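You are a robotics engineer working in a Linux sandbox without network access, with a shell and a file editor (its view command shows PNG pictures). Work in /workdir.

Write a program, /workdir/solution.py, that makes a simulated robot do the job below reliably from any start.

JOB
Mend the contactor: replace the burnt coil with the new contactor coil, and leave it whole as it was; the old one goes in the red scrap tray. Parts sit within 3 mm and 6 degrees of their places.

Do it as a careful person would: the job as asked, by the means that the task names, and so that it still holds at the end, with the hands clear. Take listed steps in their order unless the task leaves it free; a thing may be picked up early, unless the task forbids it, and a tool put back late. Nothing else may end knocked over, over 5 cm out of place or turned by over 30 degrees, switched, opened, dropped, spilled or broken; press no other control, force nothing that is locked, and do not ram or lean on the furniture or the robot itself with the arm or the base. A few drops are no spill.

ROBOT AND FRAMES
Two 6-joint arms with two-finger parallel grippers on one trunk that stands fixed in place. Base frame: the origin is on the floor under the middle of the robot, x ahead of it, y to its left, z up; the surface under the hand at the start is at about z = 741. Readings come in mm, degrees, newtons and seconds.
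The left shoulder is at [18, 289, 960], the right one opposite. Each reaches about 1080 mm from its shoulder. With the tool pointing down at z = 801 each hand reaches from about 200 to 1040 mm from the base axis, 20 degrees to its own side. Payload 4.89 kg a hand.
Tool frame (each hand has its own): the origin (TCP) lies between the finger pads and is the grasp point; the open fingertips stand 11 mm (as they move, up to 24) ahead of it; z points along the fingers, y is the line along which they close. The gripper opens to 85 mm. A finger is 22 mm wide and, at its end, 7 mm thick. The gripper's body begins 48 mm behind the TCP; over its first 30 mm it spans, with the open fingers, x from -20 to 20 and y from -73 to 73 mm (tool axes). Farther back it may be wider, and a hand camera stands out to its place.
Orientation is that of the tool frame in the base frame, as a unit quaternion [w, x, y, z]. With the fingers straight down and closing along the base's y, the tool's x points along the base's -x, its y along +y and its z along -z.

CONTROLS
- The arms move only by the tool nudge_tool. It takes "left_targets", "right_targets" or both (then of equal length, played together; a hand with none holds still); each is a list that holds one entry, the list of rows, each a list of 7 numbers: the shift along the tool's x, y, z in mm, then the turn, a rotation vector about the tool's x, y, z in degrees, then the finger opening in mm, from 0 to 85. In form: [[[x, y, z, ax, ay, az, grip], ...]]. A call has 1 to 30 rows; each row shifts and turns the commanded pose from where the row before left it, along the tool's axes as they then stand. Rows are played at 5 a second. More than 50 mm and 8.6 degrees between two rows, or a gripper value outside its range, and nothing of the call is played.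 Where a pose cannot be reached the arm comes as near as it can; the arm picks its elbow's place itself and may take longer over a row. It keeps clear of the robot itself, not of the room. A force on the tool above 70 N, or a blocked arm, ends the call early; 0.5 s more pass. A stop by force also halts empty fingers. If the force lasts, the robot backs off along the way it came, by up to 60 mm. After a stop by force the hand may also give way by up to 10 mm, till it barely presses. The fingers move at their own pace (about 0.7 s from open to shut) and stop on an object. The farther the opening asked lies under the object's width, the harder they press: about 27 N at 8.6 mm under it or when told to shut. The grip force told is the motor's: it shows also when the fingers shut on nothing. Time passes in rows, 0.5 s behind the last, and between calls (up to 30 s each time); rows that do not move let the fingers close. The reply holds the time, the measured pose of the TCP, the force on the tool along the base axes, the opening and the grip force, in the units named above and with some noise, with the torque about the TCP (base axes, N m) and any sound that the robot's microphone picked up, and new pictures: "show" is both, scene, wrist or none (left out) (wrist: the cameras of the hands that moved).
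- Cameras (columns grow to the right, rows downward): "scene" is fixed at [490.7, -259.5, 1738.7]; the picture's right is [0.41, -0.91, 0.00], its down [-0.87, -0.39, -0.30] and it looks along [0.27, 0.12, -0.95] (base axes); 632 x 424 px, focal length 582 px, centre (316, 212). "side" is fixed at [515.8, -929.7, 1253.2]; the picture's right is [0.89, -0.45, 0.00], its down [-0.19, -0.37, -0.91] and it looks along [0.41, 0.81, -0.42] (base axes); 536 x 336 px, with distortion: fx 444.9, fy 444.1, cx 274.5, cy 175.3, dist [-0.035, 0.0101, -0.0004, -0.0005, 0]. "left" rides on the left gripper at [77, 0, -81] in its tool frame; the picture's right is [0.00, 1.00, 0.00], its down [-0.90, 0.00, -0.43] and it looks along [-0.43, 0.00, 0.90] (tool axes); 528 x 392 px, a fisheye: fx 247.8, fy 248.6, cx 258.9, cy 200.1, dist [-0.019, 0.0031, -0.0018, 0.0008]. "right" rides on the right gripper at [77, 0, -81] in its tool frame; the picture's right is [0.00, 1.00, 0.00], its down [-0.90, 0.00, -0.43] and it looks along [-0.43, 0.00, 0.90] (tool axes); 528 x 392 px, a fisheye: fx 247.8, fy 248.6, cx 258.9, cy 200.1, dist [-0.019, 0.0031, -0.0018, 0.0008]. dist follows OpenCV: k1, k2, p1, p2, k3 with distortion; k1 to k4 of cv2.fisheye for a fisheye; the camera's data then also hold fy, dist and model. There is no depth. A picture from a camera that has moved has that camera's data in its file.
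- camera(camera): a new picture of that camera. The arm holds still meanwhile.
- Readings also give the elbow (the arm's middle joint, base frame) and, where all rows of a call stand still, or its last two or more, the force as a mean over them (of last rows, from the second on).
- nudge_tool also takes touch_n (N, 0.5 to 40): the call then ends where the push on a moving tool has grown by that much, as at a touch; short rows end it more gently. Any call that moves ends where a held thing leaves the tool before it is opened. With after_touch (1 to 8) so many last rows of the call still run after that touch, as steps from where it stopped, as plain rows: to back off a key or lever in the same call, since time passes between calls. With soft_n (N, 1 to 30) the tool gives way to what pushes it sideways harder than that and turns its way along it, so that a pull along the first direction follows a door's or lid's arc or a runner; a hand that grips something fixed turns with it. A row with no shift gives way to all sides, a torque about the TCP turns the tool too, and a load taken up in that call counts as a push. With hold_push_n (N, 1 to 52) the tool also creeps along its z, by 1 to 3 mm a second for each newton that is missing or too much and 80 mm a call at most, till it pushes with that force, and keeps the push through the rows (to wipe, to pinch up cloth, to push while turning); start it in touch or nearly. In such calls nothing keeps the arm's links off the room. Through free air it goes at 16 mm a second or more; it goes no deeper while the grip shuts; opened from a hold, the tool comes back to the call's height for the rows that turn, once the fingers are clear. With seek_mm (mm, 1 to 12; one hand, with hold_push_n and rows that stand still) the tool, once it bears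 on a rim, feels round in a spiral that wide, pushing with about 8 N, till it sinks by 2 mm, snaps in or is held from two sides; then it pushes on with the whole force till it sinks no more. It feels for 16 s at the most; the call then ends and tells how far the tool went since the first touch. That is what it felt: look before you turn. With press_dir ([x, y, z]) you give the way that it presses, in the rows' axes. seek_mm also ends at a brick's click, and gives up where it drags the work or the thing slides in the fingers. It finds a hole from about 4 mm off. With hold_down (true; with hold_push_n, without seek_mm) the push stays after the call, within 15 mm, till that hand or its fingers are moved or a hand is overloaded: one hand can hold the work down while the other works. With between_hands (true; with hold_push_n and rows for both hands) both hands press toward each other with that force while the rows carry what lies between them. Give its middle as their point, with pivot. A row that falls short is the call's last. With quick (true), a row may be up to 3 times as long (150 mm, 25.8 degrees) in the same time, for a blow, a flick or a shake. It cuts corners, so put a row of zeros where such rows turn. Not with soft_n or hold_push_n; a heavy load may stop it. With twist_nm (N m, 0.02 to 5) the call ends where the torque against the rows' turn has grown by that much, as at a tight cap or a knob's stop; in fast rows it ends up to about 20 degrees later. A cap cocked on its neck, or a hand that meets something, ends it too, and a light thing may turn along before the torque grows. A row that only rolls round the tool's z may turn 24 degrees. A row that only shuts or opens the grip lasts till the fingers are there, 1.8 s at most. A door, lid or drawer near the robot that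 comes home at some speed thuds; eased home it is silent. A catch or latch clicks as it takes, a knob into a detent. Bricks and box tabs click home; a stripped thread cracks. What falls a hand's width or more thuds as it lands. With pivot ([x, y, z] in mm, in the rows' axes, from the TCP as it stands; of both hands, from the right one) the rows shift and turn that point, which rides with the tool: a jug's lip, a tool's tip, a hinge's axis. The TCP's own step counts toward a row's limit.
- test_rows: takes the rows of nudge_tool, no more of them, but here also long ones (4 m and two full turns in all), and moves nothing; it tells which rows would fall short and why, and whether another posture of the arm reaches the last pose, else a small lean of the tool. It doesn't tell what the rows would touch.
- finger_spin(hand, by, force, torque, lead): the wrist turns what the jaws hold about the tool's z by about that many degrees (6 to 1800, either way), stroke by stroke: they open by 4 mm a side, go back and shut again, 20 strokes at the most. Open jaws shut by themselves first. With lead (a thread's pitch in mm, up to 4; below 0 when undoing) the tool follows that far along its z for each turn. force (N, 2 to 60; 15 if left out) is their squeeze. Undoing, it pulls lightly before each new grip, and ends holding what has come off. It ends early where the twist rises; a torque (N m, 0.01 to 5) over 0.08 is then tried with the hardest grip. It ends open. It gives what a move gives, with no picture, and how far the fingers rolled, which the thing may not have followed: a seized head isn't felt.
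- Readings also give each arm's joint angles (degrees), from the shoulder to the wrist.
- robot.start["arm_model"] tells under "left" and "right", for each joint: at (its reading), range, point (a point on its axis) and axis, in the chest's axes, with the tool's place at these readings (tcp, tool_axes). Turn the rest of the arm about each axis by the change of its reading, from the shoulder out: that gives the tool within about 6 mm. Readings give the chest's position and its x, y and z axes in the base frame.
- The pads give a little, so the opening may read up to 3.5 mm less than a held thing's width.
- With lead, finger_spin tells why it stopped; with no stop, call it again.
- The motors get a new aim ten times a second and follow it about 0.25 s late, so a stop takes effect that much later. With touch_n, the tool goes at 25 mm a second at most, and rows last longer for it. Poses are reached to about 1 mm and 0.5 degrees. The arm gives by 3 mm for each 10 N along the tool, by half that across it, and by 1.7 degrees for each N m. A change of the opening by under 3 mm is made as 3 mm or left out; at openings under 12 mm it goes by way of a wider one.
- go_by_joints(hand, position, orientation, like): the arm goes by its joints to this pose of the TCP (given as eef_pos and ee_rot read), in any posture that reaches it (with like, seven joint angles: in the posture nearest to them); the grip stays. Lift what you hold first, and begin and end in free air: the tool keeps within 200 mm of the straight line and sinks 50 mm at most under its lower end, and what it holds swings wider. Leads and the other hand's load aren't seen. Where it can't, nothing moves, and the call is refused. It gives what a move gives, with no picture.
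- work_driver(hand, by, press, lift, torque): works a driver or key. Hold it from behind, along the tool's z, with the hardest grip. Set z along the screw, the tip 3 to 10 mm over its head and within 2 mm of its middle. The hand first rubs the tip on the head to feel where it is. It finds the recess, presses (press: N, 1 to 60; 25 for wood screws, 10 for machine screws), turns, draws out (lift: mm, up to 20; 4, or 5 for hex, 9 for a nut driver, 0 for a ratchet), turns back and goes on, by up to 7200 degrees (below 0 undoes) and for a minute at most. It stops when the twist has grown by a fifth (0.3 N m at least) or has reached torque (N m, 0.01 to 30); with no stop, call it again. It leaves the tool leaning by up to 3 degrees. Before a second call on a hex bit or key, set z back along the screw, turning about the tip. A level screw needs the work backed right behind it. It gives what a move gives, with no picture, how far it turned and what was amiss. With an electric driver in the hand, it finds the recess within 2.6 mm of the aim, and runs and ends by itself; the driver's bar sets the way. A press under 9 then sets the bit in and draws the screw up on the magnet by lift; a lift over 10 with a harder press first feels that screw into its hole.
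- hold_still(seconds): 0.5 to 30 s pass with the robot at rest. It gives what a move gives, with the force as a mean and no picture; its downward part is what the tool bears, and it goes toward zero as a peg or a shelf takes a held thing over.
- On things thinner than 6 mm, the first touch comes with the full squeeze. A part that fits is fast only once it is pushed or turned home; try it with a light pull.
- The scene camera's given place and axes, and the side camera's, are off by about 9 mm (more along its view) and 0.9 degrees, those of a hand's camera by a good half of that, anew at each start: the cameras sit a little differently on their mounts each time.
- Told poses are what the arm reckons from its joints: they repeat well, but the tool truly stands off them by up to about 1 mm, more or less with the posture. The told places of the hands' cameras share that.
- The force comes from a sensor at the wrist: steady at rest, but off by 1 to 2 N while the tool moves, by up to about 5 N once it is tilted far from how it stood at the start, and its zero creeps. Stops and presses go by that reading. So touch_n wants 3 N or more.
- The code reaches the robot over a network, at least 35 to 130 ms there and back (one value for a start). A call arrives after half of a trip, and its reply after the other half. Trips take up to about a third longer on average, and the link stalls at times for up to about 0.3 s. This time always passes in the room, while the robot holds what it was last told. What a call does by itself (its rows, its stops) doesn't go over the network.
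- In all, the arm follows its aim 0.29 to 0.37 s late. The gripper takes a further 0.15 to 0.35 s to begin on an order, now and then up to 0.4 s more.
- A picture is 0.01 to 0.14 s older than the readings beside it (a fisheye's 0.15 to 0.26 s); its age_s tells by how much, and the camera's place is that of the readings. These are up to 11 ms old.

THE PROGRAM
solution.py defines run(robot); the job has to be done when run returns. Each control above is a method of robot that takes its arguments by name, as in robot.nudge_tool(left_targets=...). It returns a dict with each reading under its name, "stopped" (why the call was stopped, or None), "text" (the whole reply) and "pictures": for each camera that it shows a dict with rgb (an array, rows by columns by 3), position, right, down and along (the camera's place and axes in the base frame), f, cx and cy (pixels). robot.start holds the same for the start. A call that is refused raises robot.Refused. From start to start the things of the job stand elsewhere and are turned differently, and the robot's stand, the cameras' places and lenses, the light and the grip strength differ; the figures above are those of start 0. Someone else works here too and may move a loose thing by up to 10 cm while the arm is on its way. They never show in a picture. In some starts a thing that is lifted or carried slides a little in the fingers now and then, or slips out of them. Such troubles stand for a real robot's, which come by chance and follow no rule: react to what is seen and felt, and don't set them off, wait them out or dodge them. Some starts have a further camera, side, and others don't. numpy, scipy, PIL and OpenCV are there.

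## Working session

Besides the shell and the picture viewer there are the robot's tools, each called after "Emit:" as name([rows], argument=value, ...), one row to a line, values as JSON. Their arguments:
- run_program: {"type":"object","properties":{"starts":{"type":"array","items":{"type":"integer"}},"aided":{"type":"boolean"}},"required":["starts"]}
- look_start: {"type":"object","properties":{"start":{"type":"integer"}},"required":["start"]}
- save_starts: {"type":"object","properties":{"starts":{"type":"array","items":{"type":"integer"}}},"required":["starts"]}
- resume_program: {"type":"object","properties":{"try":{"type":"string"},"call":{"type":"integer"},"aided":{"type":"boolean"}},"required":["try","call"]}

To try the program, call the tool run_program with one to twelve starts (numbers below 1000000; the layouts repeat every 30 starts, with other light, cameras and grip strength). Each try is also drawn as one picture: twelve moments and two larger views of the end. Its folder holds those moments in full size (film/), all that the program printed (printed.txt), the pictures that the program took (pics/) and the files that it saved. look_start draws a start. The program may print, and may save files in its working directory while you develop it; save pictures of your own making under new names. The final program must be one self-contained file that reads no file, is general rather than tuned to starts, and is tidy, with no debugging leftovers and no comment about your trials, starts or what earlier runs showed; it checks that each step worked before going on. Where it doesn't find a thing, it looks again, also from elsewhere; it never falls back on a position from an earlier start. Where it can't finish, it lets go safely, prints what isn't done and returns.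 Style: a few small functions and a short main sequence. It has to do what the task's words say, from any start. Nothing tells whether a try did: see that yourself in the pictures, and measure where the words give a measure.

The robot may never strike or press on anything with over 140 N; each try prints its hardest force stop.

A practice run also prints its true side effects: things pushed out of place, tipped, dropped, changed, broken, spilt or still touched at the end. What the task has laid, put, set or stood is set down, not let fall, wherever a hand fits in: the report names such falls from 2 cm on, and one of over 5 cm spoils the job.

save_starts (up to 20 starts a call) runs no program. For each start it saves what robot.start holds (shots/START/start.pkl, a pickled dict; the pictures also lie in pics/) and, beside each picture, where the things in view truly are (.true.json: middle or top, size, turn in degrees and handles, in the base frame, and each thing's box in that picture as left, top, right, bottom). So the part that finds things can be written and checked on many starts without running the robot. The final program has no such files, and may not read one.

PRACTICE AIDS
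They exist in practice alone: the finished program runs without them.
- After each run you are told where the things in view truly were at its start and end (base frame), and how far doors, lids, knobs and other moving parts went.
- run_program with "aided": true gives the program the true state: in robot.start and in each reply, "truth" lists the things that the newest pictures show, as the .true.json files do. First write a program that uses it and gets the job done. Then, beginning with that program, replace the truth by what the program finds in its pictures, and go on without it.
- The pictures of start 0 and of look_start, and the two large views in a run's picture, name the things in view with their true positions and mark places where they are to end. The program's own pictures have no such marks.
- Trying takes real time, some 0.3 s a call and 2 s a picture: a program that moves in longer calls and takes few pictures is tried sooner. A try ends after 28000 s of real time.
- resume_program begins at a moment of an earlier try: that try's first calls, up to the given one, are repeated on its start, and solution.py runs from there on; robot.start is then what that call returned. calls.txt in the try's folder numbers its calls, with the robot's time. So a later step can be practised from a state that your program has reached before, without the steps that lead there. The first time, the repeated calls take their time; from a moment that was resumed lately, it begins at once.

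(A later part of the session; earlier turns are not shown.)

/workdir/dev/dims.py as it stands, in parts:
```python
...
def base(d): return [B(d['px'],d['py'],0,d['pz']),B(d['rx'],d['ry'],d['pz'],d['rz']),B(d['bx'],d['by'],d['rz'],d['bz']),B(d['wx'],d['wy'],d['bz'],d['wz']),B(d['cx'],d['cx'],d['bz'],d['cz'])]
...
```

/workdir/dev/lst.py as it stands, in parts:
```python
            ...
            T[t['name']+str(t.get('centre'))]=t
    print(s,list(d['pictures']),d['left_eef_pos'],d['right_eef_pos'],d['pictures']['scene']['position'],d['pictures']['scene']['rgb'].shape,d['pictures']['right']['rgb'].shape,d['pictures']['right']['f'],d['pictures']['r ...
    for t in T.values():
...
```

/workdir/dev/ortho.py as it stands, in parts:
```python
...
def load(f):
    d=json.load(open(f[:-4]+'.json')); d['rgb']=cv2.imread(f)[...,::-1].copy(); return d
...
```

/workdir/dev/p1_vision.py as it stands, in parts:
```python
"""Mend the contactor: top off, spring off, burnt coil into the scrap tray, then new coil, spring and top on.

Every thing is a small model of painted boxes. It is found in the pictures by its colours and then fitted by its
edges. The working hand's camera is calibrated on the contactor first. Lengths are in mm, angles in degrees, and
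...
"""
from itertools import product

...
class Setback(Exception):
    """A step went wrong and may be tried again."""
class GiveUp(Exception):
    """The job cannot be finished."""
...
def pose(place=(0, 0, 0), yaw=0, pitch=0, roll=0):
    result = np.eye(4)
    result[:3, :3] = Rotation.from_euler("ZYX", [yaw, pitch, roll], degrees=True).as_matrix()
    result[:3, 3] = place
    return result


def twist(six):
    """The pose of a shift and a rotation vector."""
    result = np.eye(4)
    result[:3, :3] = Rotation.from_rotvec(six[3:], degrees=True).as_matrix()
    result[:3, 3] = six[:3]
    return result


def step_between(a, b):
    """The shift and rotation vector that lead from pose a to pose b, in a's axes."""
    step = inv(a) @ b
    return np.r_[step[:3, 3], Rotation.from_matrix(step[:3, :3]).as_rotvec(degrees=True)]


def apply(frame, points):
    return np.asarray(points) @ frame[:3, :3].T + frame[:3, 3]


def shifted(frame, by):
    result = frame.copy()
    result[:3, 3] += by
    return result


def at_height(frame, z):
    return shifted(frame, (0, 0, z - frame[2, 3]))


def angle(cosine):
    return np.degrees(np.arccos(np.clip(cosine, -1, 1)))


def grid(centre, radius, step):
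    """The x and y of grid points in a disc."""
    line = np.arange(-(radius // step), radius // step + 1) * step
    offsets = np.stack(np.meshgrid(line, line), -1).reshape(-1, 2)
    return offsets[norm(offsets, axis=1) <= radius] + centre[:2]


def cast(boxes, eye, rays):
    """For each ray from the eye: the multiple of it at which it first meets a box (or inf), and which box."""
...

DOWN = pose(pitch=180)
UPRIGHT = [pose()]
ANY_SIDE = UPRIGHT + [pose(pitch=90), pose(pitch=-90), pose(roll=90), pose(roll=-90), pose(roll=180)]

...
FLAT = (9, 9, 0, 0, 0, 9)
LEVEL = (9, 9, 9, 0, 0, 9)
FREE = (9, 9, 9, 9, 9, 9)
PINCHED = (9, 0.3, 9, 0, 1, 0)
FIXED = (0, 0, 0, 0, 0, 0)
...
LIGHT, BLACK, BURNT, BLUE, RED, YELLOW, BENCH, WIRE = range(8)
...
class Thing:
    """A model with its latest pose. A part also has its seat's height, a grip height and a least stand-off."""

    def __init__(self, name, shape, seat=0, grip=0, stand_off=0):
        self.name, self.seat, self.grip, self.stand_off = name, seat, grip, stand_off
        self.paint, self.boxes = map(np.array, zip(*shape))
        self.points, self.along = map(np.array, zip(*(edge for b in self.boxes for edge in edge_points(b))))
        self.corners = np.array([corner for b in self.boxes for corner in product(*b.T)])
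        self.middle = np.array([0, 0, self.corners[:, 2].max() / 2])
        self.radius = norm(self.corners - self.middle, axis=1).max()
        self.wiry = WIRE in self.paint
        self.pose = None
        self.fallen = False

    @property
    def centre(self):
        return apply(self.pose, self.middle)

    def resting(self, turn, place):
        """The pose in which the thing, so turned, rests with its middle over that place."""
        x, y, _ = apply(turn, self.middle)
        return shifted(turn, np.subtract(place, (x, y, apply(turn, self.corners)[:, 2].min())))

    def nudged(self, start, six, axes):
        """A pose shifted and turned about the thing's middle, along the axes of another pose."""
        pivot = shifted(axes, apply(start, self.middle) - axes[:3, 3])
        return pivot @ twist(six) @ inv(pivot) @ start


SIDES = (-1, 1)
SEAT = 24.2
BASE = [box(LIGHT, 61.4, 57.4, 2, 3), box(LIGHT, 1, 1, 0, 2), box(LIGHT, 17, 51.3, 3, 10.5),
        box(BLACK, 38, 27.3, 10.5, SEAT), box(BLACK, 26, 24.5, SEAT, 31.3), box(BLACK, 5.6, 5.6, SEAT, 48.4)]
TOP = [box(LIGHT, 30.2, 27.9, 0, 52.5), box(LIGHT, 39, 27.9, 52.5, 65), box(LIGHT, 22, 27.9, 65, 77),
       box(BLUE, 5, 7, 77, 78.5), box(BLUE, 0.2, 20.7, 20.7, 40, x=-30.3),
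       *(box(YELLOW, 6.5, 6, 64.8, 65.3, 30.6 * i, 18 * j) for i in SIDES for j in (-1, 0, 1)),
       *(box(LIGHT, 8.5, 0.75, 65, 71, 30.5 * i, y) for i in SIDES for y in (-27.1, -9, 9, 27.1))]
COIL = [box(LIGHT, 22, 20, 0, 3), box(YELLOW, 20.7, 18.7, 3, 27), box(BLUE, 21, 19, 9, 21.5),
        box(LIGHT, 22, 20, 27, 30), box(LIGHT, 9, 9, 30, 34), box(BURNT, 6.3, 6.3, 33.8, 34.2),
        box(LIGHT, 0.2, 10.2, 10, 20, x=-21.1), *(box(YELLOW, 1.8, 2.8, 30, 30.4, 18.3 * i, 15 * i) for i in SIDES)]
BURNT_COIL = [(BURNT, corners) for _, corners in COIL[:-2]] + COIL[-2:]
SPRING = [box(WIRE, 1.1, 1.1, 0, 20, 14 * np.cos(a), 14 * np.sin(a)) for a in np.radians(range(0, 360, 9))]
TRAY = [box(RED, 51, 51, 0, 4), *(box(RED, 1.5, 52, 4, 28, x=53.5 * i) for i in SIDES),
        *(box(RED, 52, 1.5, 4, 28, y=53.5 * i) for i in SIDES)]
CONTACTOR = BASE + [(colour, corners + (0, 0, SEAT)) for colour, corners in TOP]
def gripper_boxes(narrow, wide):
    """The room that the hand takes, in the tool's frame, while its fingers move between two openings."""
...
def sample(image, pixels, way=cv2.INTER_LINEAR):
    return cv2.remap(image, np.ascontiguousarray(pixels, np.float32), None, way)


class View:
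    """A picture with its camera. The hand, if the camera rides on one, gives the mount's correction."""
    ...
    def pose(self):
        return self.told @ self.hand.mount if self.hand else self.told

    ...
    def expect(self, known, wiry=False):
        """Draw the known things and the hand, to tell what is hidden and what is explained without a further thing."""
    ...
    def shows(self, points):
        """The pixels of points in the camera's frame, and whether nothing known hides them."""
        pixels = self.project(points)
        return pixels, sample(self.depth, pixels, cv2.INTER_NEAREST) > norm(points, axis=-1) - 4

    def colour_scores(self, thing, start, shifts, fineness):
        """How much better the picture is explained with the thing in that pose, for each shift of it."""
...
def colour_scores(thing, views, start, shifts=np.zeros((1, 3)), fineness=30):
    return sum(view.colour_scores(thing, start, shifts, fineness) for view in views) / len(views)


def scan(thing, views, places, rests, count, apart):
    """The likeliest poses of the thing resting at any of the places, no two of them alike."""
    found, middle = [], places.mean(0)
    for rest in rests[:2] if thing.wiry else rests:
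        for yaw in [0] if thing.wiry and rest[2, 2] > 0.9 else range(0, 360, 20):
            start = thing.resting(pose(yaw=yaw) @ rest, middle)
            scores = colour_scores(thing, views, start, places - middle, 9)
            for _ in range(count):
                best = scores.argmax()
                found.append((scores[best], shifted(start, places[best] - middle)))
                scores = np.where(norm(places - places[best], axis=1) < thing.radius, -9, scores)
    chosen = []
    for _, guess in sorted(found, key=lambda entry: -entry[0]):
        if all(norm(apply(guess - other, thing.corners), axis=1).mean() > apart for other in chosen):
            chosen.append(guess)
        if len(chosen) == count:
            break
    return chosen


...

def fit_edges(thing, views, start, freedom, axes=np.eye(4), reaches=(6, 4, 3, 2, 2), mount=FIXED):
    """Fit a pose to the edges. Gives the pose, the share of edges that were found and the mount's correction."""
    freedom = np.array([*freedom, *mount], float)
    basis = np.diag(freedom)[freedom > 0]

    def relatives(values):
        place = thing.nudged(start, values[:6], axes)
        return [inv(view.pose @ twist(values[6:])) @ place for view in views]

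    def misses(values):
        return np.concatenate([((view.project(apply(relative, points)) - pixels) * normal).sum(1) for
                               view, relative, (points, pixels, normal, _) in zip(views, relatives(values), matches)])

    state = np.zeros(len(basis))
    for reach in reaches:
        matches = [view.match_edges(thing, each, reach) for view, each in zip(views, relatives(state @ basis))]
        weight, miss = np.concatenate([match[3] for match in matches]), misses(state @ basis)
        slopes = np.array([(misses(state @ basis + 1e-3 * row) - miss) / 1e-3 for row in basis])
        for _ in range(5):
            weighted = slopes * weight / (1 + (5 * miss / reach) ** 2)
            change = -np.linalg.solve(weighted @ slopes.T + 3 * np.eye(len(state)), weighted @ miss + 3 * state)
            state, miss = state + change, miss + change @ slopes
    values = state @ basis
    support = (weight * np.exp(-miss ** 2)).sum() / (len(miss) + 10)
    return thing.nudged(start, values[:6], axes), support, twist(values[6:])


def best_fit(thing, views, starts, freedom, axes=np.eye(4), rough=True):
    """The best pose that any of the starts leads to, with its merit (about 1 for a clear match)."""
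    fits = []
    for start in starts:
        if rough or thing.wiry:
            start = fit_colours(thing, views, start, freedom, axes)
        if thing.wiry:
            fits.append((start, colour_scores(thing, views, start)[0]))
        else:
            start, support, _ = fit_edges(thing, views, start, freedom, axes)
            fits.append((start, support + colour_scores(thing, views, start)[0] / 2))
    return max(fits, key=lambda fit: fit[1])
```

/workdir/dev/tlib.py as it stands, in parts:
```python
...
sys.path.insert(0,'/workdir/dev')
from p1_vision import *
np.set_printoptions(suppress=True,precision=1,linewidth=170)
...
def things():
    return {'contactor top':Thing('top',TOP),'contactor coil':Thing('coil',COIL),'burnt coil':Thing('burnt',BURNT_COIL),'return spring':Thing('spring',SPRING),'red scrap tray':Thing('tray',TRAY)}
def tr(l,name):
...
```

View /workdir/dev/m1.png

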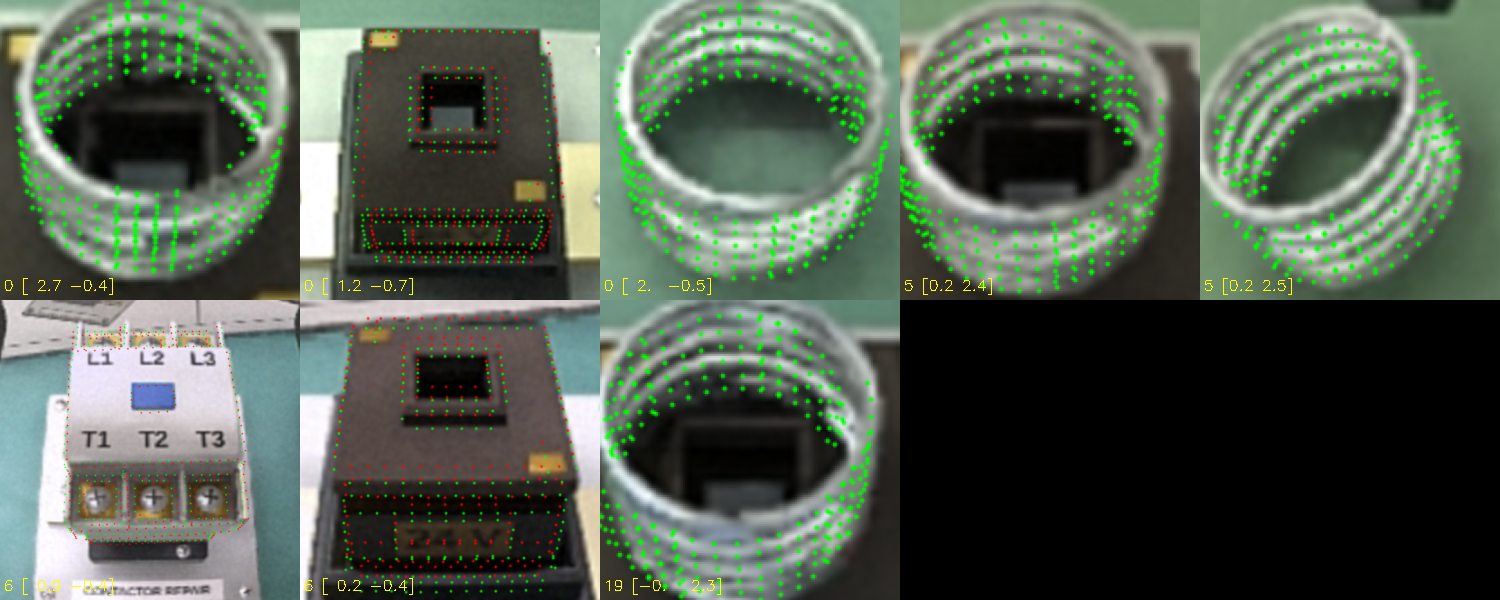

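```bash
cd /workdir && python3 - <<'E'
import re
s=open('dev/p1_vision.py').read()
s=s.replace("PINCHED = (9, 0.3, 9, 0, 1, 0)","PINCHED = (1, 0, 9, 0, 1, 0)")
s=s.replace('''    """A model with its latest pose. A part also has its seat's height, a grip height and a least stand-off."""

    def __init__(self, name, shape, seat=0, grip=0, stand_off=0):
        self.name, self.seat, self.grip, self.stand_off = name, seat, grip, stand_off
''','''    """A model with its latest pose. The fingers aim at its axis at the grip height; the TCP stands off from there."""

    def __init__(self, name, shape, grip=0, stand_off=0):
        self.name, self.grip, self.stand_off = name, grip, stand_off
''')
s=s.replace('''        self.pose = None
        self.fallen = False
''','''        self.rests = ANY_SIDE[:2] if self.wiry else ANY_SIDE if grip else ANY_SIDE[:1]
        self.pose = None
''')
s=s.replace('''UPRIGHT = [pose()]
ANY_SIDE = UPRIGHT + [pose(pitch=90),''','''ANY_SIDE = [pose(), pose(pitch=90),''')
s=s.replace('''DOWN = pose(pitch=180)
''','''UP = np.array([0, 0, 1.0])
DOWN = pose(pitch=180)
''')
s=s.replace('''        return pivot @ twist(six) @ inv(pivot) @ start
''','''        return pivot @ twist(six) @ inv(pivot) @ start

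    def lookalikes(self, start):
        """The poses that differ from this one by quarter turns about the thing's middle."""
        turns = [pose(yaw=yaw) @ rest for rest in self.rests for yaw in range(0, 180 if self.wiry else 360, 90)]
        return [start @ pose(self.middle) @ turn @ pose(-self.middle) for turn in turns]
''')
s=s.replace('''def at_height(frame, z):
    return shifted(frame, (0, 0, z - frame[2, 3]))


''','')
a=s.index("def scan(");b=s.index("def fit_edges(")
s=s[:a]+'''def scan(thing, views, places, count, apart):
    """The likeliest poses of the thing resting at any of the places, no two of them alike."""
    found, middle = [], places.mean(0)
    for rest in thing.rests:
        for yaw in [0] if thing.wiry and rest[2, 2] > 0.9 else range(0, 360, 24):
            start = thing.resting(pose(yaw=yaw) @ rest, middle)
            scores = colour_scores(thing, views, start, places - middle, 9)
            likely = np.argsort(-scores)[:700]
            places, scores = places[likely], scores[likely]
            for _ in range(count):
                best = scores.argmax()
                found.append((scores[best], shifted(start, places[best] - middle)))
                scores = np.where(norm(places - places[best], axis=1) < thing.radius, -9, scores)
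    chosen = []
    for _, guess in sorted(found, key=lambda entry: -entry[0]):
        outline = cKDTree(apply(guess, thing.corners))
        if all(outline.query(apply(other, thing.corners))[0].max() > apart for other in chosen):
            chosen.append(guess)
        if len(chosen) == count:
            break
    return chosen


def fit_colours(thing, views, start, freedom, axes):
    """Climb from a pose to the one nearby whose colours fit best."""
    shifts = np.array(list(product(*[(0, -1, 1) if free > 1 else (0,) for free in freedom[:3]]))) @ axes[:3, :3].T
    spins = [k for k in range(3) if freedom[3 + k] > 1 and not (thing.wiry and abs(axes[:3, k] @ start[:3, 2]) > 0.9)]
    turns = [np.zeros(6)] + [sign * np.eye(6)[3 + k] for k in spins for sign in SIDES]
    for step in (4, 4, 3, 2, 2, 1) + (1, 1, 0.5, 0.5, 0.25) * thing.wiry:
        starts = [thing.nudged(start, 2.5 * step * turn, axes) for turn in turns]
        fineness = 30 if thing.wiry and step <= 1 else 14
        scores = np.array([colour_scores(thing, views, each, step * shifts, fineness) for each in starts])
        turn, shift = np.unravel_index(scores.argmax(), scores.shape)
        start = shifted(starts[turn], step * shifts[shift])
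    return start


'''+s[b:]
a=s.index("def best_fit(")
s=s[:a]+'''def best_fit(thing, views, starts, freedom, axes=np.eye(4)):
    """The best pose that any of the starts leads to, with its merit (about 1 for a clear match)."""
    def best_of(guesses):
        fits = [(each, 0) if thing.wiry else fit_edges(thing, views, each, freedom, axes)[:2] for each in guesses]
        share = 1 if thing.wiry else 0.5
        return max(((each, support + share * colour_scores(thing, views, each)[0]) for each, support in fits),
                   key=lambda fit: fit[1])

    found, _ = best_of(starts + [fit_colours(thing, views, start, freedom, axes) for start in starts])
    return best_of([found] + [shifted(found, 3 * i * axes[:3, k]) for k in range(3) if freedom[k] > 1 for i in SIDES])


def right_way_round(thing, views, found):
    """The pose or its half turn, whichever has the label where the pictures show it."""
    turned = found @ pose(yaw=180)
    better = colour_scores(thing, views, turned, fineness=60) - colour_scores(thing, views, found, fineness=60)
    return turned if better[0] > 0.003 else found


'''
open('dev/p1_vision.py','w').write(s)
E
cat > dev/p2_robot.py <<'E'
# ---------------------------------------------------------------- the hand

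WIDEST = 85


class Hand:
    """One arm with its gripper and camera. The load is the part that it holds, at the pose `hold` in the tool."""

    def __init__(self, robot, side):
        self.robot, self.side, self.sign = robot, side, 1 if side == "left" else -1
        self.shoulder = np.add(robot.start["chest position"], (60, 420 * self.sign, 0))
        self.mount, self.opening, self.heard = np.eye(4), WIDEST, ""
        self.load = self.hold = None
        self.read(robot.start)
        self.camera = inv(self.pose) @ View(robot.start["pictures"][side]).told

    def read(self, reply):
        self.pose = pose(reply[f"{self.side}_eef_pos"])
        self.pose[:3, :3] = Rotation.from_quat(np.roll(reply[f"{self.side}_ee_rot"], -1)).as_matrix()
        self.width = reply[f"{self.side}_grip_width"]
        if self.load:
            self.load.pose = self.pose @ self.hold

    def play(self, steps, **options):
        """Play steps as rows and tell whether they were stopped. Raises a setback if the load is lost."""
        rows = [[*map(float, step), float(self.opening)] for step in steps]
        for first in range(0, len(rows), 30):
            reply = self.robot.nudge_tool(**{f"{self.side}_targets": [rows[first:first + 30]]}, **options)
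            self.read(reply)
            self.heard += "".join(line for line in reply["text"].splitlines() if "heard" in line)
            if self.load and (self.width < self.opening + 5 or "left the tool" in str(reply["stopped"])):
                lost, self.load = self.load, None
                raise Setback(f"the {lost.name} slipped out")
            if reply["stopped"]:
                return True
        return False

    def posture(self, tool):
        """For a pose of the tool: the arm's heading, how far it has to stretch, and the wrist's roll."""
        wrist = apply(tool, (0, 0, -242)) - self.shoulder
        heading = np.arctan2(wrist[1], wrist[0]) + self.sign * np.arcsin(min(1, 134 / norm(wrist[:2])))
        across = np.array([-np.sin(heading), np.cos(heading), 0])
        out = np.cross(tool[:3, 2], across)
        out /= norm(out)
        return np.degrees(heading), norm(wrist - wrist @ across * across - 100 * out), angle(-out @ tool[:3, 0])

    def reaches(self, tool):
        _, stretch, roll = self.posture(tool)
        return 230 < stretch < 806 and roll < 165

    def way(self, start, goal, step):
        """Poses along the straight way, drawn in where the arm is too short, turning the way the wrist allows."""
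        ends = []
        for tool in (start, goal):
            yaw, pitch, roll = Rotation.from_matrix((tool @ DOWN)[:3, :3]).as_euler("ZYX", degrees=True)
            heading = self.posture(tool)[0]
            ends.append(np.r_[tool[:3, 3], heading + (yaw - heading + 180) % 360 - 180, pitch, roll])
        change = ends[1] - ends[0]
        count = int(max(norm(change[:3]) / step, np.abs(change[3:]).sum() / 7.5)) + 1
        poses = [start]
        for values in np.linspace(*ends, count + 1)[1:]:
            tool = pose(values[:3], *values[3:])
            while self.posture(tool)[1] > 812:
                tool[:2, 3] += 0.002 * (self.shoulder - tool[:3, 3])[:2]
            poses.append(tool)
        return poses

    def move(self, goal, step=30, touch=None):
        """Go straight to a pose. With a touch force, stop at it and tell so; without, a stop is a setback."""
        poses = self.way(self.pose, goal, step)
        steps = [step_between(a, b) for a, b in zip(poses, poses[1:])]
        if touch:
            return self.play(steps, touch_n=touch)
        if self.play(steps + [np.zeros(6)] * 2) or norm((poses[-1] - self.pose)[:3, 3]) > 10:
            raise Setback("the hand did not get where it was sent")
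        return False

    def settle(self, goal):
        """Go to a pose and correct what the arm misses it by."""
        self.move(goal, 12)
        for _ in range(4):
            miss = (self.pose - goal)[:3, 3]
            if norm(miss[:2]) > 0.45:
                self.move(shifted(goal, 0.4 * miss))

    def open(self, opening):
        self.opening = min(opening, WIDEST)
        self.play([np.zeros(6)] * 3)

    def picture(self):
        return View(self.robot.camera(camera=self.side)["pictures"][self.side], self)


@cache
def gripper_points(narrow, wide):
    return Thing("hand", [(BLACK, corners) for corners in gripper_boxes(narrow, min(wide, WIDEST))]).points


# ---------------------------------------------------------------- the bench

CELL = 3
CELLS = np.moveaxis(np.mgrid[150:1350:CELL, -1000:1000:CELL], 0, 2)
ROUGH_LEVEL = 741
CLEAR_MATCH, FAINT_MATCH = 0.5, 0.25


def cells_of(points):
    index = np.rint((np.asarray(points)[..., :2] - CELLS[0, 0]) / CELL).astype(int)
    return tuple(np.clip(index, 0, np.subtract(CELLS.shape[:2], 1)).T)


class Bench:
    """What is known of the bench: its level, the things of the job, where it is bare and how high the rest stands."""

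    def __init__(self, robot):
        self.robot, self.level = robot, ROUGH_LEVEL
        self.hands = [Hand(robot, side) for side in ("left", "right")]
        self.hand = self.hands[0]
        self.base, self.tray = Thing("contactor base", BASE), Thing("scrap tray", TRAY)
        self.top, self.spring = Thing("contactor top", TOP, 58, 3), Thing("return spring", SPRING, 13, 13)
        self.coil, self.burnt = Thing("new coil", COIL, 15, 19), Thing("burnt coil", BURNT_COIL, 15, 19)
        self.bare = np.zeros(CELLS.shape[:2], bool)
        self.chart()

    def known(self, but=None):
        things = self.base, self.tray, self.top, self.spring, self.coil, self.burnt
        return [thing for thing in things if thing is not but and thing.pose is not None]

    def note_bare(self, views):
        """Mark the cells where any of the views shows the bench itself."""
        points = np.dstack([CELLS, np.full(CELLS.shape[:2], self.level)])
        for view in views:
            pixels, shown = view.shows(apply(inv(view.pose), points))
            green = cv2.erode(view.like[BENCH] - view.like[LIGHT], np.ones((3, 3)))
            self.bare |= shown & (sample(green, pixels) > 0.75)

    def chart(self, but=None):
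        """Map heights over the bench. What is neither bare nor known is taken to rise steeply from its outline."""
        heights = np.zeros(self.bare.shape)
        for thing in self.known(but):
            near, eye = norm(CELLS - thing.centre[:2], axis=2) < thing.radius, thing.centre + 1e4 * UP
            rays = np.c_[CELLS[near], np.full(near.sum(), self.level)] - eye
            far, _ = cast(thing.boxes, apply(inv(thing.pose), eye), rays @ thing.pose[:3, :3])
            heights[near] = np.maximum(heights[near], (1 - far) * (eye[2] - self.level))
        self.bare |= ndimage.maximum_filter(heights > 0, 7)
        clutter = ndimage.maximum_filter(ndimage.minimum_filter(~self.bare, 7), 7)
        self.clutter = clutter * np.clip(2.2 * CELL * ndimage.distance_transform_edt(clutter), 70, 270)
        self.heights = ndimage.maximum_filter(np.maximum(heights, self.clutter), 3)

    def clearance(self, points):
        return (points[:, 2] - self.level - self.heights[cells_of(points)]).min()

    def shortfall(self, tool, margin):
        """How much higher the hand, with its load, has to be to clear all that is under it by the margin."""
        points = gripper_points(0, round(max(self.hand.width, self.hand.opening)))
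        if self.hand.load:
            points = np.vstack([points, apply(self.hand.hold, self.hand.load.body)])
        return margin - self.clearance(apply(tool, points))

    def above(self, tool, margin=15):
        """The pose raised clear, along the finger pads' planes."""
        self.chart(self.hand.load)
        upward = UP - tool[2, 1] * tool[:3, 1]
        return shifted(tool, max(0, self.shortfall(tool, margin)) * upward / upward[2])

    def travel(self, goal):
        """Go to a pose in free air, as high as the things on the way require."""
        hand = self.hand
        self.chart(hand.load)
        height = max(tool[2, 3] + self.shortfall(tool, 15) for tool in hand.way(hand.pose, goal, 8))
        for end in (hand.pose, goal):
            if height > end[2, 3] + 3:
                hand.move(shifted(end, (height - end[2, 3]) * UP))
        hand.move(goal)

    def look_at(self, point, distance, turn, pitch=-10):
        """A picture of a point, from as near the asked distance, turn and pitch as the arm and the room allow."""
        hand = self.hand
        self.chart(hand.load)
        bearing = yaw_of(self.base.pose) if self.known() else hand.posture(pose(point) @ DOWN)[0]
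        for farther, aside, lean in product(range(0, 201, 40), (0, -20, 20), (0, -12, -24)):
            tool = pose(point, bearing + turn + aside, pitch + lean) @ DOWN
            tool = tool @ pose(-apply(hand.camera, (distance + farther) * UP))
            if hand.reaches(tool) and self.shortfall(tool, 20) < 0:
                self.travel(tool)
                return hand.picture()
        raise Setback("there is no place to look from")

    def look_twice(self, thing, point, distance):
        """Two pictures of a point from different sides, prepared for finding the thing."""
        views = [self.look_at(point, distance, turn) for turn in (-32, 32)]
        for view in views:
            view.expect(self.known(thing), thing.wiry)
        self.note_bare(views)
        return views


# ---------------------------------------------------------------- finding things

def places_round(bench, point, radius, step):
    cells = grid(point, radius, step)
    return np.c_[cells, np.full(len(cells), bench.level)]


def likely_spots(bench, whole):
    """Where the scene camera suggests the contactor, best first, then spots all along the bench."""
    view = View(bench.robot.camera(camera="scene")["pictures"]["scene"])
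    view.expect([])
    places = places_round(bench, (0, 0), 1100, 12)
    places = places[view.shows(apply(inv(view.pose), places)[None])[1][0]]
    fits = [best_fit(whole, [view], whole.lookalikes(guess), FLAT) for guess in scan(whole, [view], places, 12, 50)]
    fits.sort(key=lambda fit: -fit[1])
    return [found[:3, 3] for found, _ in fits[:3]] + [np.array([780, y, bench.level]) for y in (-150, 150, -450, 450)]


def calibrate(bench, whole, first):
    """Look at the contactor from all round and fit it together with the camera's mount. Tells if that worked."""
    summit = apply(whole.pose, 2 * whole.middle)
    bench.note_bare([first])
    views = [first] + [bench.look_at(summit, 200, *turns) for turns in ((-70, -15), (0, -25), (70, -15), (0, 0))]
    for view in views:
        view.expect([])
    found, support, mount = fit_edges(whole, views, whole.pose, LEVEL, reaches=(12, 12, 9, 9, 7, 5, 4, 3, 2, 2),
                                      mount=(9, 9, 9, 1, 1, 1))
    bench.bare[:] = False
    if support > CLEAR_MATCH:
        bench.hand.mount, bench.level = mount, found[2, 3]
        whole.pose = right_way_round(whole, views, found)
        bench.note_bare(views)
    return support > CLEAR_MATCH


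def find_contactor(bench):
    """Find the contactor and choose the hand that works on it. The other one waits beside the trunk."""
    def set_parts(base):
        for part, height in ((bench.base, 0), (bench.top, SEAT), (bench.burnt, SEAT), (bench.spring, SEAT + COLLAR)):
            part.pose = None if base is None else shifted(base, height * UP)

    def rest(hand):
        return pose((430, 480 * hand.sign, bench.level + 340)) @ DOWN

    whole = Thing("contactor", CONTACTOR)
    for hand in bench.hands:
        hand.move(rest(hand))
    for spot in likely_spots(bench, whole):
        bench.hand = min(bench.hands, key=lambda hand: norm(spot - hand.shoulder))
        view = bench.look_at(spot + 2 * whole.middle, 330, 0)
        view.expect([])
        guesses = scan(whole, [view], places_round(bench, spot, 220, 10), 4, 50)
        whole.pose, merit = best_fit(whole, [view], sum(map(whole.lookalikes, guesses), []), LEVEL)
        if whole.pose[:2, 0] @ whole.pose[:2, 3] < 0:
            whole.pose = whole.pose @ pose(yaw=180)
        if merit > CLEAR_MATCH:
            set_parts(whole.pose)
            if calibrate(bench, whole, view):
                set_parts(whole.pose)
                return
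        set_parts(None)
        bench.travel(rest(bench.hand))
    raise GiveUp("the contactor was not found")


def levelled(bench, thing, views, found):
    """A fitted pose, set exactly level and on its support if it very nearly is so."""
    if thing.wiry:
        axis = found[:3, 2] * np.sign(found[2, 2] if abs(found[2, 2]) > 0.3 else -found[:2, 2] @ found[:2, 3])
        turn = pose(apply(found, thing.middle), np.degrees(np.arctan2(axis[1], axis[0])), angle(axis[2]))
        if axis[2] > 0.95:
            turn = turn @ pose(yaw=yaw_of(thing.pose) - yaw_of(turn))
        found = turn @ pose(-thing.middle)
    upward = max((found[:3, :3] @ rest[2, :3] for rest in thing.rests), key=lambda axis: axis[2])
    if angle(upward[2]) > (12 if thing.wiry else 4):
        return found
    found = thing.nudged(found, np.r_[0, 0, 0, np.degrees(np.cross(upward, UP))], np.eye(4))
    foot = apply(found, thing.corners)[:, 2].min() - bench.level
    gap = min((level - foot for level in (0, SEAT, SEAT + COLLAR)), key=abs)
    return best_fit(thing, views, [shifted(found, gap * (abs(gap) < 2.5) * UP)], FLAT)[0]


def confirm(bench, thing, starts):
    """Look closely where the thing should be. If it is there, note its pose and tell so."""
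    views = bench.look_twice(thing, apply(starts[0], thing.middle), 170 + thing.radius)
    found, merit = best_fit(thing, views, starts, FREE)
    if merit > FAINT_MATCH and (len(starts) > 1 or thing.distance(found, starts[0]) > 4):
        found, merit = best_fit(thing, views, thing.lookalikes(found), FREE)
    if merit > CLEAR_MATCH:
        thing.pose = right_way_round(thing, views, levelled(bench, thing, views, found))
    return merit > CLEAR_MATCH


def search(bench, thing, spot):
    """Look for the thing round a spot, lying any way on the bench or on the known things."""
    views = bench.look_twice(thing, spot, 300)
    bench.chart(thing)
    places = places_round(bench, spot, 280, min(8, thing.radius / 4))
    places = places[bench.clutter[cells_of(places)] < 50 + 1.5 * thing.radius]
    lifts = (bench.heights * bench.bare)[cells_of(places)]
    places = np.vstack([places, (places + lifts[:, None] * UP)[lifts > 5]])
    found, merit = best_fit(thing, views, scan(thing, views, places, 16, thing.radius / 3), FREE)
    return merit > FAINT_MATCH and confirm(bench, thing, thing.lookalikes(found))


def locate(bench, thing):
    """Find a thing where it was, else near there, else anywhere round the contactor."""
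    if thing.pose is not None and confirm(bench, thing, [thing.pose]):
        return
    last = (bench.base if thing.pose is None else thing).centre
    ring = apply(bench.base.pose, [(-180, 0, 0), (-80, 220, 0), (-80, -220, 0), (-300, 200, 0), (-300, -200, 0)])
    for spot in (np.r_[last[:2], bench.level], *ring):
        with suppress(Setback):
            if search(bench, thing, spot):
                return
    raise GiveUp(f"the {thing.name} was not found")


# ---------------------------------------------------------------- planning

def grasps(part):
    """Poses of the tool in the part's frame that pinch it across two opposite sides, each with a cost."""
    for turn, lean, shallower in product(range(0, 360, 30 if part.wiry else 90), range(-180, 180, 15), (0, 6)):
        grasp = pose(part.grip * UP, turn, lean) @ DOWN
        stand_off = max(part.stand_off, -apply(inv(grasp), part.corners)[:, 2].min() - 19) + shallower
        yield grasp @ pose(-stand_off * UP), 4 * shallower + (25 if turn % 180 else turn / 18)


def width_in(grasp, part):
    return round(np.ptp(apply(inv(grasp), part.corners)[:, 1]))


def workable(bench, part, grasp, place):
    """Whether the hand can come down to the part in that place and open and shut its fingers there."""
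    tool, width = place @ grasp, width_in(grasp, part)
    return (angle(-tool[2, 2]) < 63 and abs(tool[2, 1]) < 0.6
            and bench.hand.reaches(tool) and bench.hand.reaches(shifted(tool, 80 * UP))
            and bench.clearance(apply(tool, gripper_points(width, width + 18))) > 1)


def plan(bench, part, options, goals):
    """The cheapest grasp and goal that go together. A goal is a pose, its cost and the tool's greatest tilt there."""
    bench.chart(part)
    pairs = []
    for (grasp, cost), (place, price, steepest) in product(options, goals):
        before, after = (angle(-end[2, :3] @ grasp[:3, 2]) for end in (part.pose, place))
        if after < steepest:
            pairs.append((cost + price + np.hypot(before, after), grasp, place))
    for _, grasp, place in sorted(pairs, key=lambda pair: pair[0]):
        if workable(bench, part, grasp, place):
            return grasp, place
    raise Setback(f"there is no way to move the {part.name}")


def parking(bench, part):
    """Goals on bare bench with room round them: upright if it can be, else lying with the head toward the arm."""
    bench.chart(part)
    spots = places_round(bench, bench.base.centre, 350, 10)
    room = CELL * ndimage.distance_transform_edt(bench.heights == 0)[cells_of(spots)] - part.radius
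    stretch = norm((spots - bench.hand.shoulder)[:, :2], axis=1)
    costs = (norm(spots - bench.base.centre, axis=1) + 4 * np.maximum(0, 60 - room) + np.maximum(0, stretch - 820)) / 10
    goals = []
    while (room > 15).any() and len(goals) < 300:
        best = np.where(room > 15, costs, np.inf).argmin()
        room[norm(spots - spots[best], axis=1) < 60] = 0
        inward = (bench.hand.shoulder - spots[best]) / stretch[best]
        for rest, turn in product(part.rests[:5], range(-180, 180, 30)):
            place = part.resting(pose(yaw=yaw_of(bench.base.pose) + turn) @ rest, spots[best])
            price = abs(turn) / 6 if rest[2, 2] > 0.9 else 500 + angle(place[:2, 2] @ inward[:2])
            goals.append((place, 500 + costs[best] + price, 63))
    return goals


# ---------------------------------------------------------------- handling

def pick_up(bench, part, grasp):
    """Hover over the part, see that it is still there, pinch it and lift it clear."""
    hand, width = bench.hand, width_in(grasp, part)
    hand.opening = WIDEST
    bench.travel(bench.above(part.pose @ grasp))
    view = hand.picture()
    view.expect(bench.known(part), part.wiry)
    found, merit = best_fit(part, [view], [part.pose], FLAT)
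    if merit < 0.8 * CLEAR_MATCH or part.distance(found, part.pose) > 5:
        raise Setback(f"the {part.name} has moved")
    part.pose = found
    hand.opening = min(WIDEST, width + 18)
    hover = bench.above(part.pose @ grasp, 6)
    hand.settle(hover)
    blocked = hand.move(part.pose @ grasp, 4, touch=8)
    if not blocked:
        hand.open(0)
    if blocked or not 0.7 * width < hand.width < width + 6:
        hand.open(width + 18)
        hand.move(hover, 10)
        raise Setback(f"the fingers missed the {part.name}")
    hand.load, hand.opening = part, hand.width - 12
    hand.hold = shifted(inv(grasp), (inv(hand.pose) @ part.pose - inv(grasp))[:3, 3] * (1, 0, 1))
    hand.move(bench.above(hand.pose), 6)
    check_hold(bench)


def check_hold(bench):
    """See how the load sits between the fingers, since it may have slid."""
    hand, part = bench.hand, bench.hand.load
    view = hand.picture()
    view.expect(bench.known(part), part.wiry)
    starts = [shifted(part.pose, -drop * UP) for drop in (0, 6, 12)]
    found, merit = best_fit(part, [view], starts, PINCHED, hand.pose)
    if merit > CLEAR_MATCH and part.distance(found, part.pose) > 2.5:
        hand.hold, part.pose = inv(hand.pose) @ found, found


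def set_down(bench, place):
    """Carry the load over a place, lower it till it bears, feel it into its seat if need be, and let go."""
    hand, part = bench.hand, bench.hand.load
    bench.travel(bench.above(place @ inv(hand.hold)))
    check_hold(bench)
    goal = place @ inv(hand.hold)
    hand.settle(bench.above(goal, 4))
    hand.move(shifted(goal, -10 * UP), 3, touch=6)
    if 2 < part.pose[2, 3] - place[2, 3] and place[2, 2] > 0.9 and place[2, 3] > bench.level + SEAT / 2:
        hand.play([np.zeros(6)] * 3, hold_push_n=8, seek_mm=3, press_dir=(-hand.pose[2, :3]).tolist())
    if part.pose[2, 3] - place[2, 3] > 5:
        raise Setback(f"the {part.name} does not go down into its place")
    let_go(bench)


def let_go(bench):
    hand = bench.hand
    hand.load = None
    hand.open(hand.width + 18)
    hand.move(bench.above(hand.pose), 10)


def bring(bench, part, goals, arrived):
    """Move a part to one of the goals, by way of the bench if it has to be turned, until it is seen to be there."""
    hand = bench.hand
    for _ in range(10):
        try:
            if hand.load:
                set_down(bench, plan(bench, part, [(inv(hand.hold), 0)], parking(bench, part))[1])
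            wanted = goals()
            locate(bench, part)
            if arrived():
                return
            wanted += parking(bench, part)
            options = [option for option in grasps(part) if workable(bench, part, option[0], part.pose)]
            grasp, place = plan(bench, part, options, wanted)
            pick_up(bench, part, grasp)
            set_down(bench, place)
        except Setback as setback:
            print(f"Trying again: {setback}.")
    raise GiveUp(f"the {part.name} could not be brought to its place")


# ---------------------------------------------------------------- the job

def set_aside(bench, part):
    """Stand a part on the bench, clear of the contactor."""
    def aside():
        return part.pose[2, 2] > 0.99 and norm((part.centre - bench.base.centre)[:2]) > 60 + part.radius

    bring(bench, part, list, aside)


def scrap(bench, part):
    """Lay a part in the scrap tray."""
    def goals():
        locate(bench, bench.tray)
        floor, yaw = apply(bench.tray.pose, 4 * UP), yaw_of(bench.tray.pose)
        return [(part.resting(pose(yaw=yaw + turn) @ rest, floor), 0, 63)
                for rest in part.rests for turn in range(0, 360, 30)]

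    bring(bench, part, goals, lambda: (np.abs(apply(inv(bench.tray.pose), part.centre)) < (42, 42, 31)).all())


def fit(bench, part, holder, height):
    """Seat a part on its holder, facing the same way."""
    seat = shifted(holder.pose, height * UP)

    def seated():
        miss = step_between(seat, part.pose)
        return norm(miss[:3]) < 3 and norm(miss[3:5 if part.wiry else 6]) < 5

    bring(bench, part, lambda: [(seat, 0, 33)], seated)


def press_home(bench):
    """Press the top down with a fingertip on each side of its button. Tells whether it has snapped in."""
    hand = bench.hand
    tool = bench.top.pose @ pose(2 * bench.top.middle) @ DOWN
    hand.opening = 32
    bench.travel(bench.above(tool))
    hand.settle(bench.above(tool, 4))
    hand.move(tool, 1.5, touch=40)
    hand.move(bench.above(tool), 10)
    return hand.heard.rfind("snap") > hand.heard.rfind("pop")


def close(bench):
    """Put the spring and the top back. If the top does not snap in, open up again and check what is under it."""
    for _ in range(3):
        fit(bench, bench.spring, bench.coil, COLLAR)
        fit(bench, bench.top, bench.base, SEAT)
        if press_home(bench):
            return
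        set_aside(bench, bench.top)
    raise GiveUp("the top does not snap in")


def withdraw(bench):
    """Set down whatever is still held and raise the hand clear of the work."""
    hand = bench.hand
    with suppress(Setback):
        if hand.load:
            hand.move(shifted(hand.pose, -200 * UP), 4, touch=6)
            let_go(bench)
    with suppress(Setback):
        hand.move(bench.above(hand.pose, 100))


def run(robot):
    bench = Bench(robot)
    steps = {"find the contactor": lambda: find_contactor(bench),
             "find the new coil": lambda: locate(bench, bench.coil),
             "find the scrap tray": lambda: locate(bench, bench.tray),
             "take the top off": lambda: set_aside(bench, bench.top),
             "take the spring off": lambda: set_aside(bench, bench.spring),
             "scrap the burnt coil": lambda: scrap(bench, bench.burnt),
             "fit the new coil": lambda: fit(bench, bench.coil, bench.base, SEAT),
             "put the spring and the top back": lambda: close(bench)}
    try:
        for name in list(steps):
            steps[name]()
            del steps[name]
        print("The contactor is mended.")
    except (GiveUp, Setback, robot.Refused) as reason:
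        print(f"Stopped: {reason}. Not done: {', '.join(steps)}.")
    withdraw(bench)
E
python3 - <<'E'
s=open('/workdir/dev/p1_vision.py').read()
s=s.replace("from itertools import product","from contextlib import suppress\nfrom functools import cache\nfrom itertools import product")
s=s.replace("SEAT = 24.2\n","SEAT, COLLAR = 24.2, 30  # heights of the coil's and the top's seat on the base, and of the spring's on the coil\n")
s=s.replace('''def grid(centre''','''def yaw_of(frame):
    return np.degrees(np.arctan2(-frame[0, 1], frame[1, 1]))


def grid(centre''')
s=s.replace('''        self.middle = np.array([0, 0, self.corners''','''        self.body = np.vstack([self.points * (share, share, 1) for share in (1, 0.7, 0.4, 0.15)])
        self.middle = np.array([0, 0, self.corners''')
s=s.replace('''    def resting(self''','''    def distance(self, one, other):
        """How far two poses lie apart, on average over the thing's corners."""
        return norm(apply(one, self.corners) - apply(other, self.corners), axis=1).mean()

    def resting(self''')
open('/workdir/dev/p1_vision.py','w').write(s)
import pickle
for k in (0,7,21):
    d=pickle.load(open(f'/workdir/shots/{k}/start.pkl','rb'));print([x for x in d if 'chest' in x],d.get('chest position'),d['right_eef_pos'],d['left_eef_pos'],list(d['pictures']))
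E
cat > dev/build.sh <<'E'
#!/bin/bash
# build.sh [final]: concatenates the halves; without "final" appends the dev wrapper
cd /workdir
cat dev/p1_vision.py dev/p2_robot.py > dev/sol.py
if [ "$1" = final ]; then cp dev/sol.py solution.py; else cat dev/sol.py dev/p3_dev.py > solution.py; fi
python3 -m py_compile solution.py
E
chmod +x dev/build.sh; touch dev/p3_dev.py; dev/build.sh; sed -i 's/from p1_vision import/from sol import/' dev/tlib.py
cat > dev/t1.py <<'E'
from tlib import *
class R:
    def camera(s,camera): return s.start
W=Thing('c',CONTACTOR);o=[];t0=time.time()
for s in map(int,sys.argv[1:]):
    r=R();r.start=pickle.load(open(f'shots/{s}/start.pkl','rb'))
    t=[t for f in glob.glob(f'shots/{s}/pics/*.true.json') for t in json.load(open(f))['things'] if t['name']=='contactor top'][0]
    b=Bench(r);S=likely_spots(b,W);d=[int(norm(p[:2]-t['centre'][:2])) for p in S[:3]]
    o.append('%d:%s'%(s,d[0] if d[0]<45 else d))
print(*o,'%.1fs each'%((time.time()-t0)/len(o)))
E
python3 dev/t1.py $(seq 0 19) & python3 dev/t1.py $(seq 20 39); wait
```

```text
['chest position', 'chest axes'] [0.0, 0.0, 960.0] [581.2, -445.6, 999.9] [595.4, 108.0, 1033.7] ['scene', 'right', 'left', 'side']
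['chest position', 'chest axes'] [-0.1, -0.0, 960.1] [495.9, -500.1, 1019.3] [560.8, 16.1, 1095.8] ['scene', 'right', 'left', 'side']
['chest position', 'chest axes'] [0.0, -0.0, 960.0] [430.6, -444.8, 1059.1] [560.3, -15.3, 1070.8] ['scene', 'right', 'left', 'side']
0:11 1:14 2:24 3:5 4:19 5:19 6:6 7:24 8:28 9:12 10:28 11:24 12:22 13:5 14:9 15:5 16:8 17:33 18:12 19:16 4.5s each
20:8 21:[851, 851, 627] 22:18 23:17 24:7 25:4 26:3 27:18 28:12 29:6 30:25 31:20 32:20 33:20 34:13 35:4 36:16 37:8 38:24 39:35 4.5s each
```

```bash
cd /workdir && cat > dev/t4.py <<'E'
from tlib import *
d=pickle.load(open('shots/21/start.pkl','rb'));p=d['pictures']['scene'];v=View(p)
pal=np.array([(255,255,255),(0,0,0),(30,60,110),(255,0,0),(0,0,255),(0,255,255),(0,140,0)],np.uint8)
cv2.imwrite('dev/m1.png',np.hstack([p['rgb'][...,::-1],pal[v.like[:7].argmax(0)]]))
E
python3 dev/t4.py
```

```text
(no output)
```

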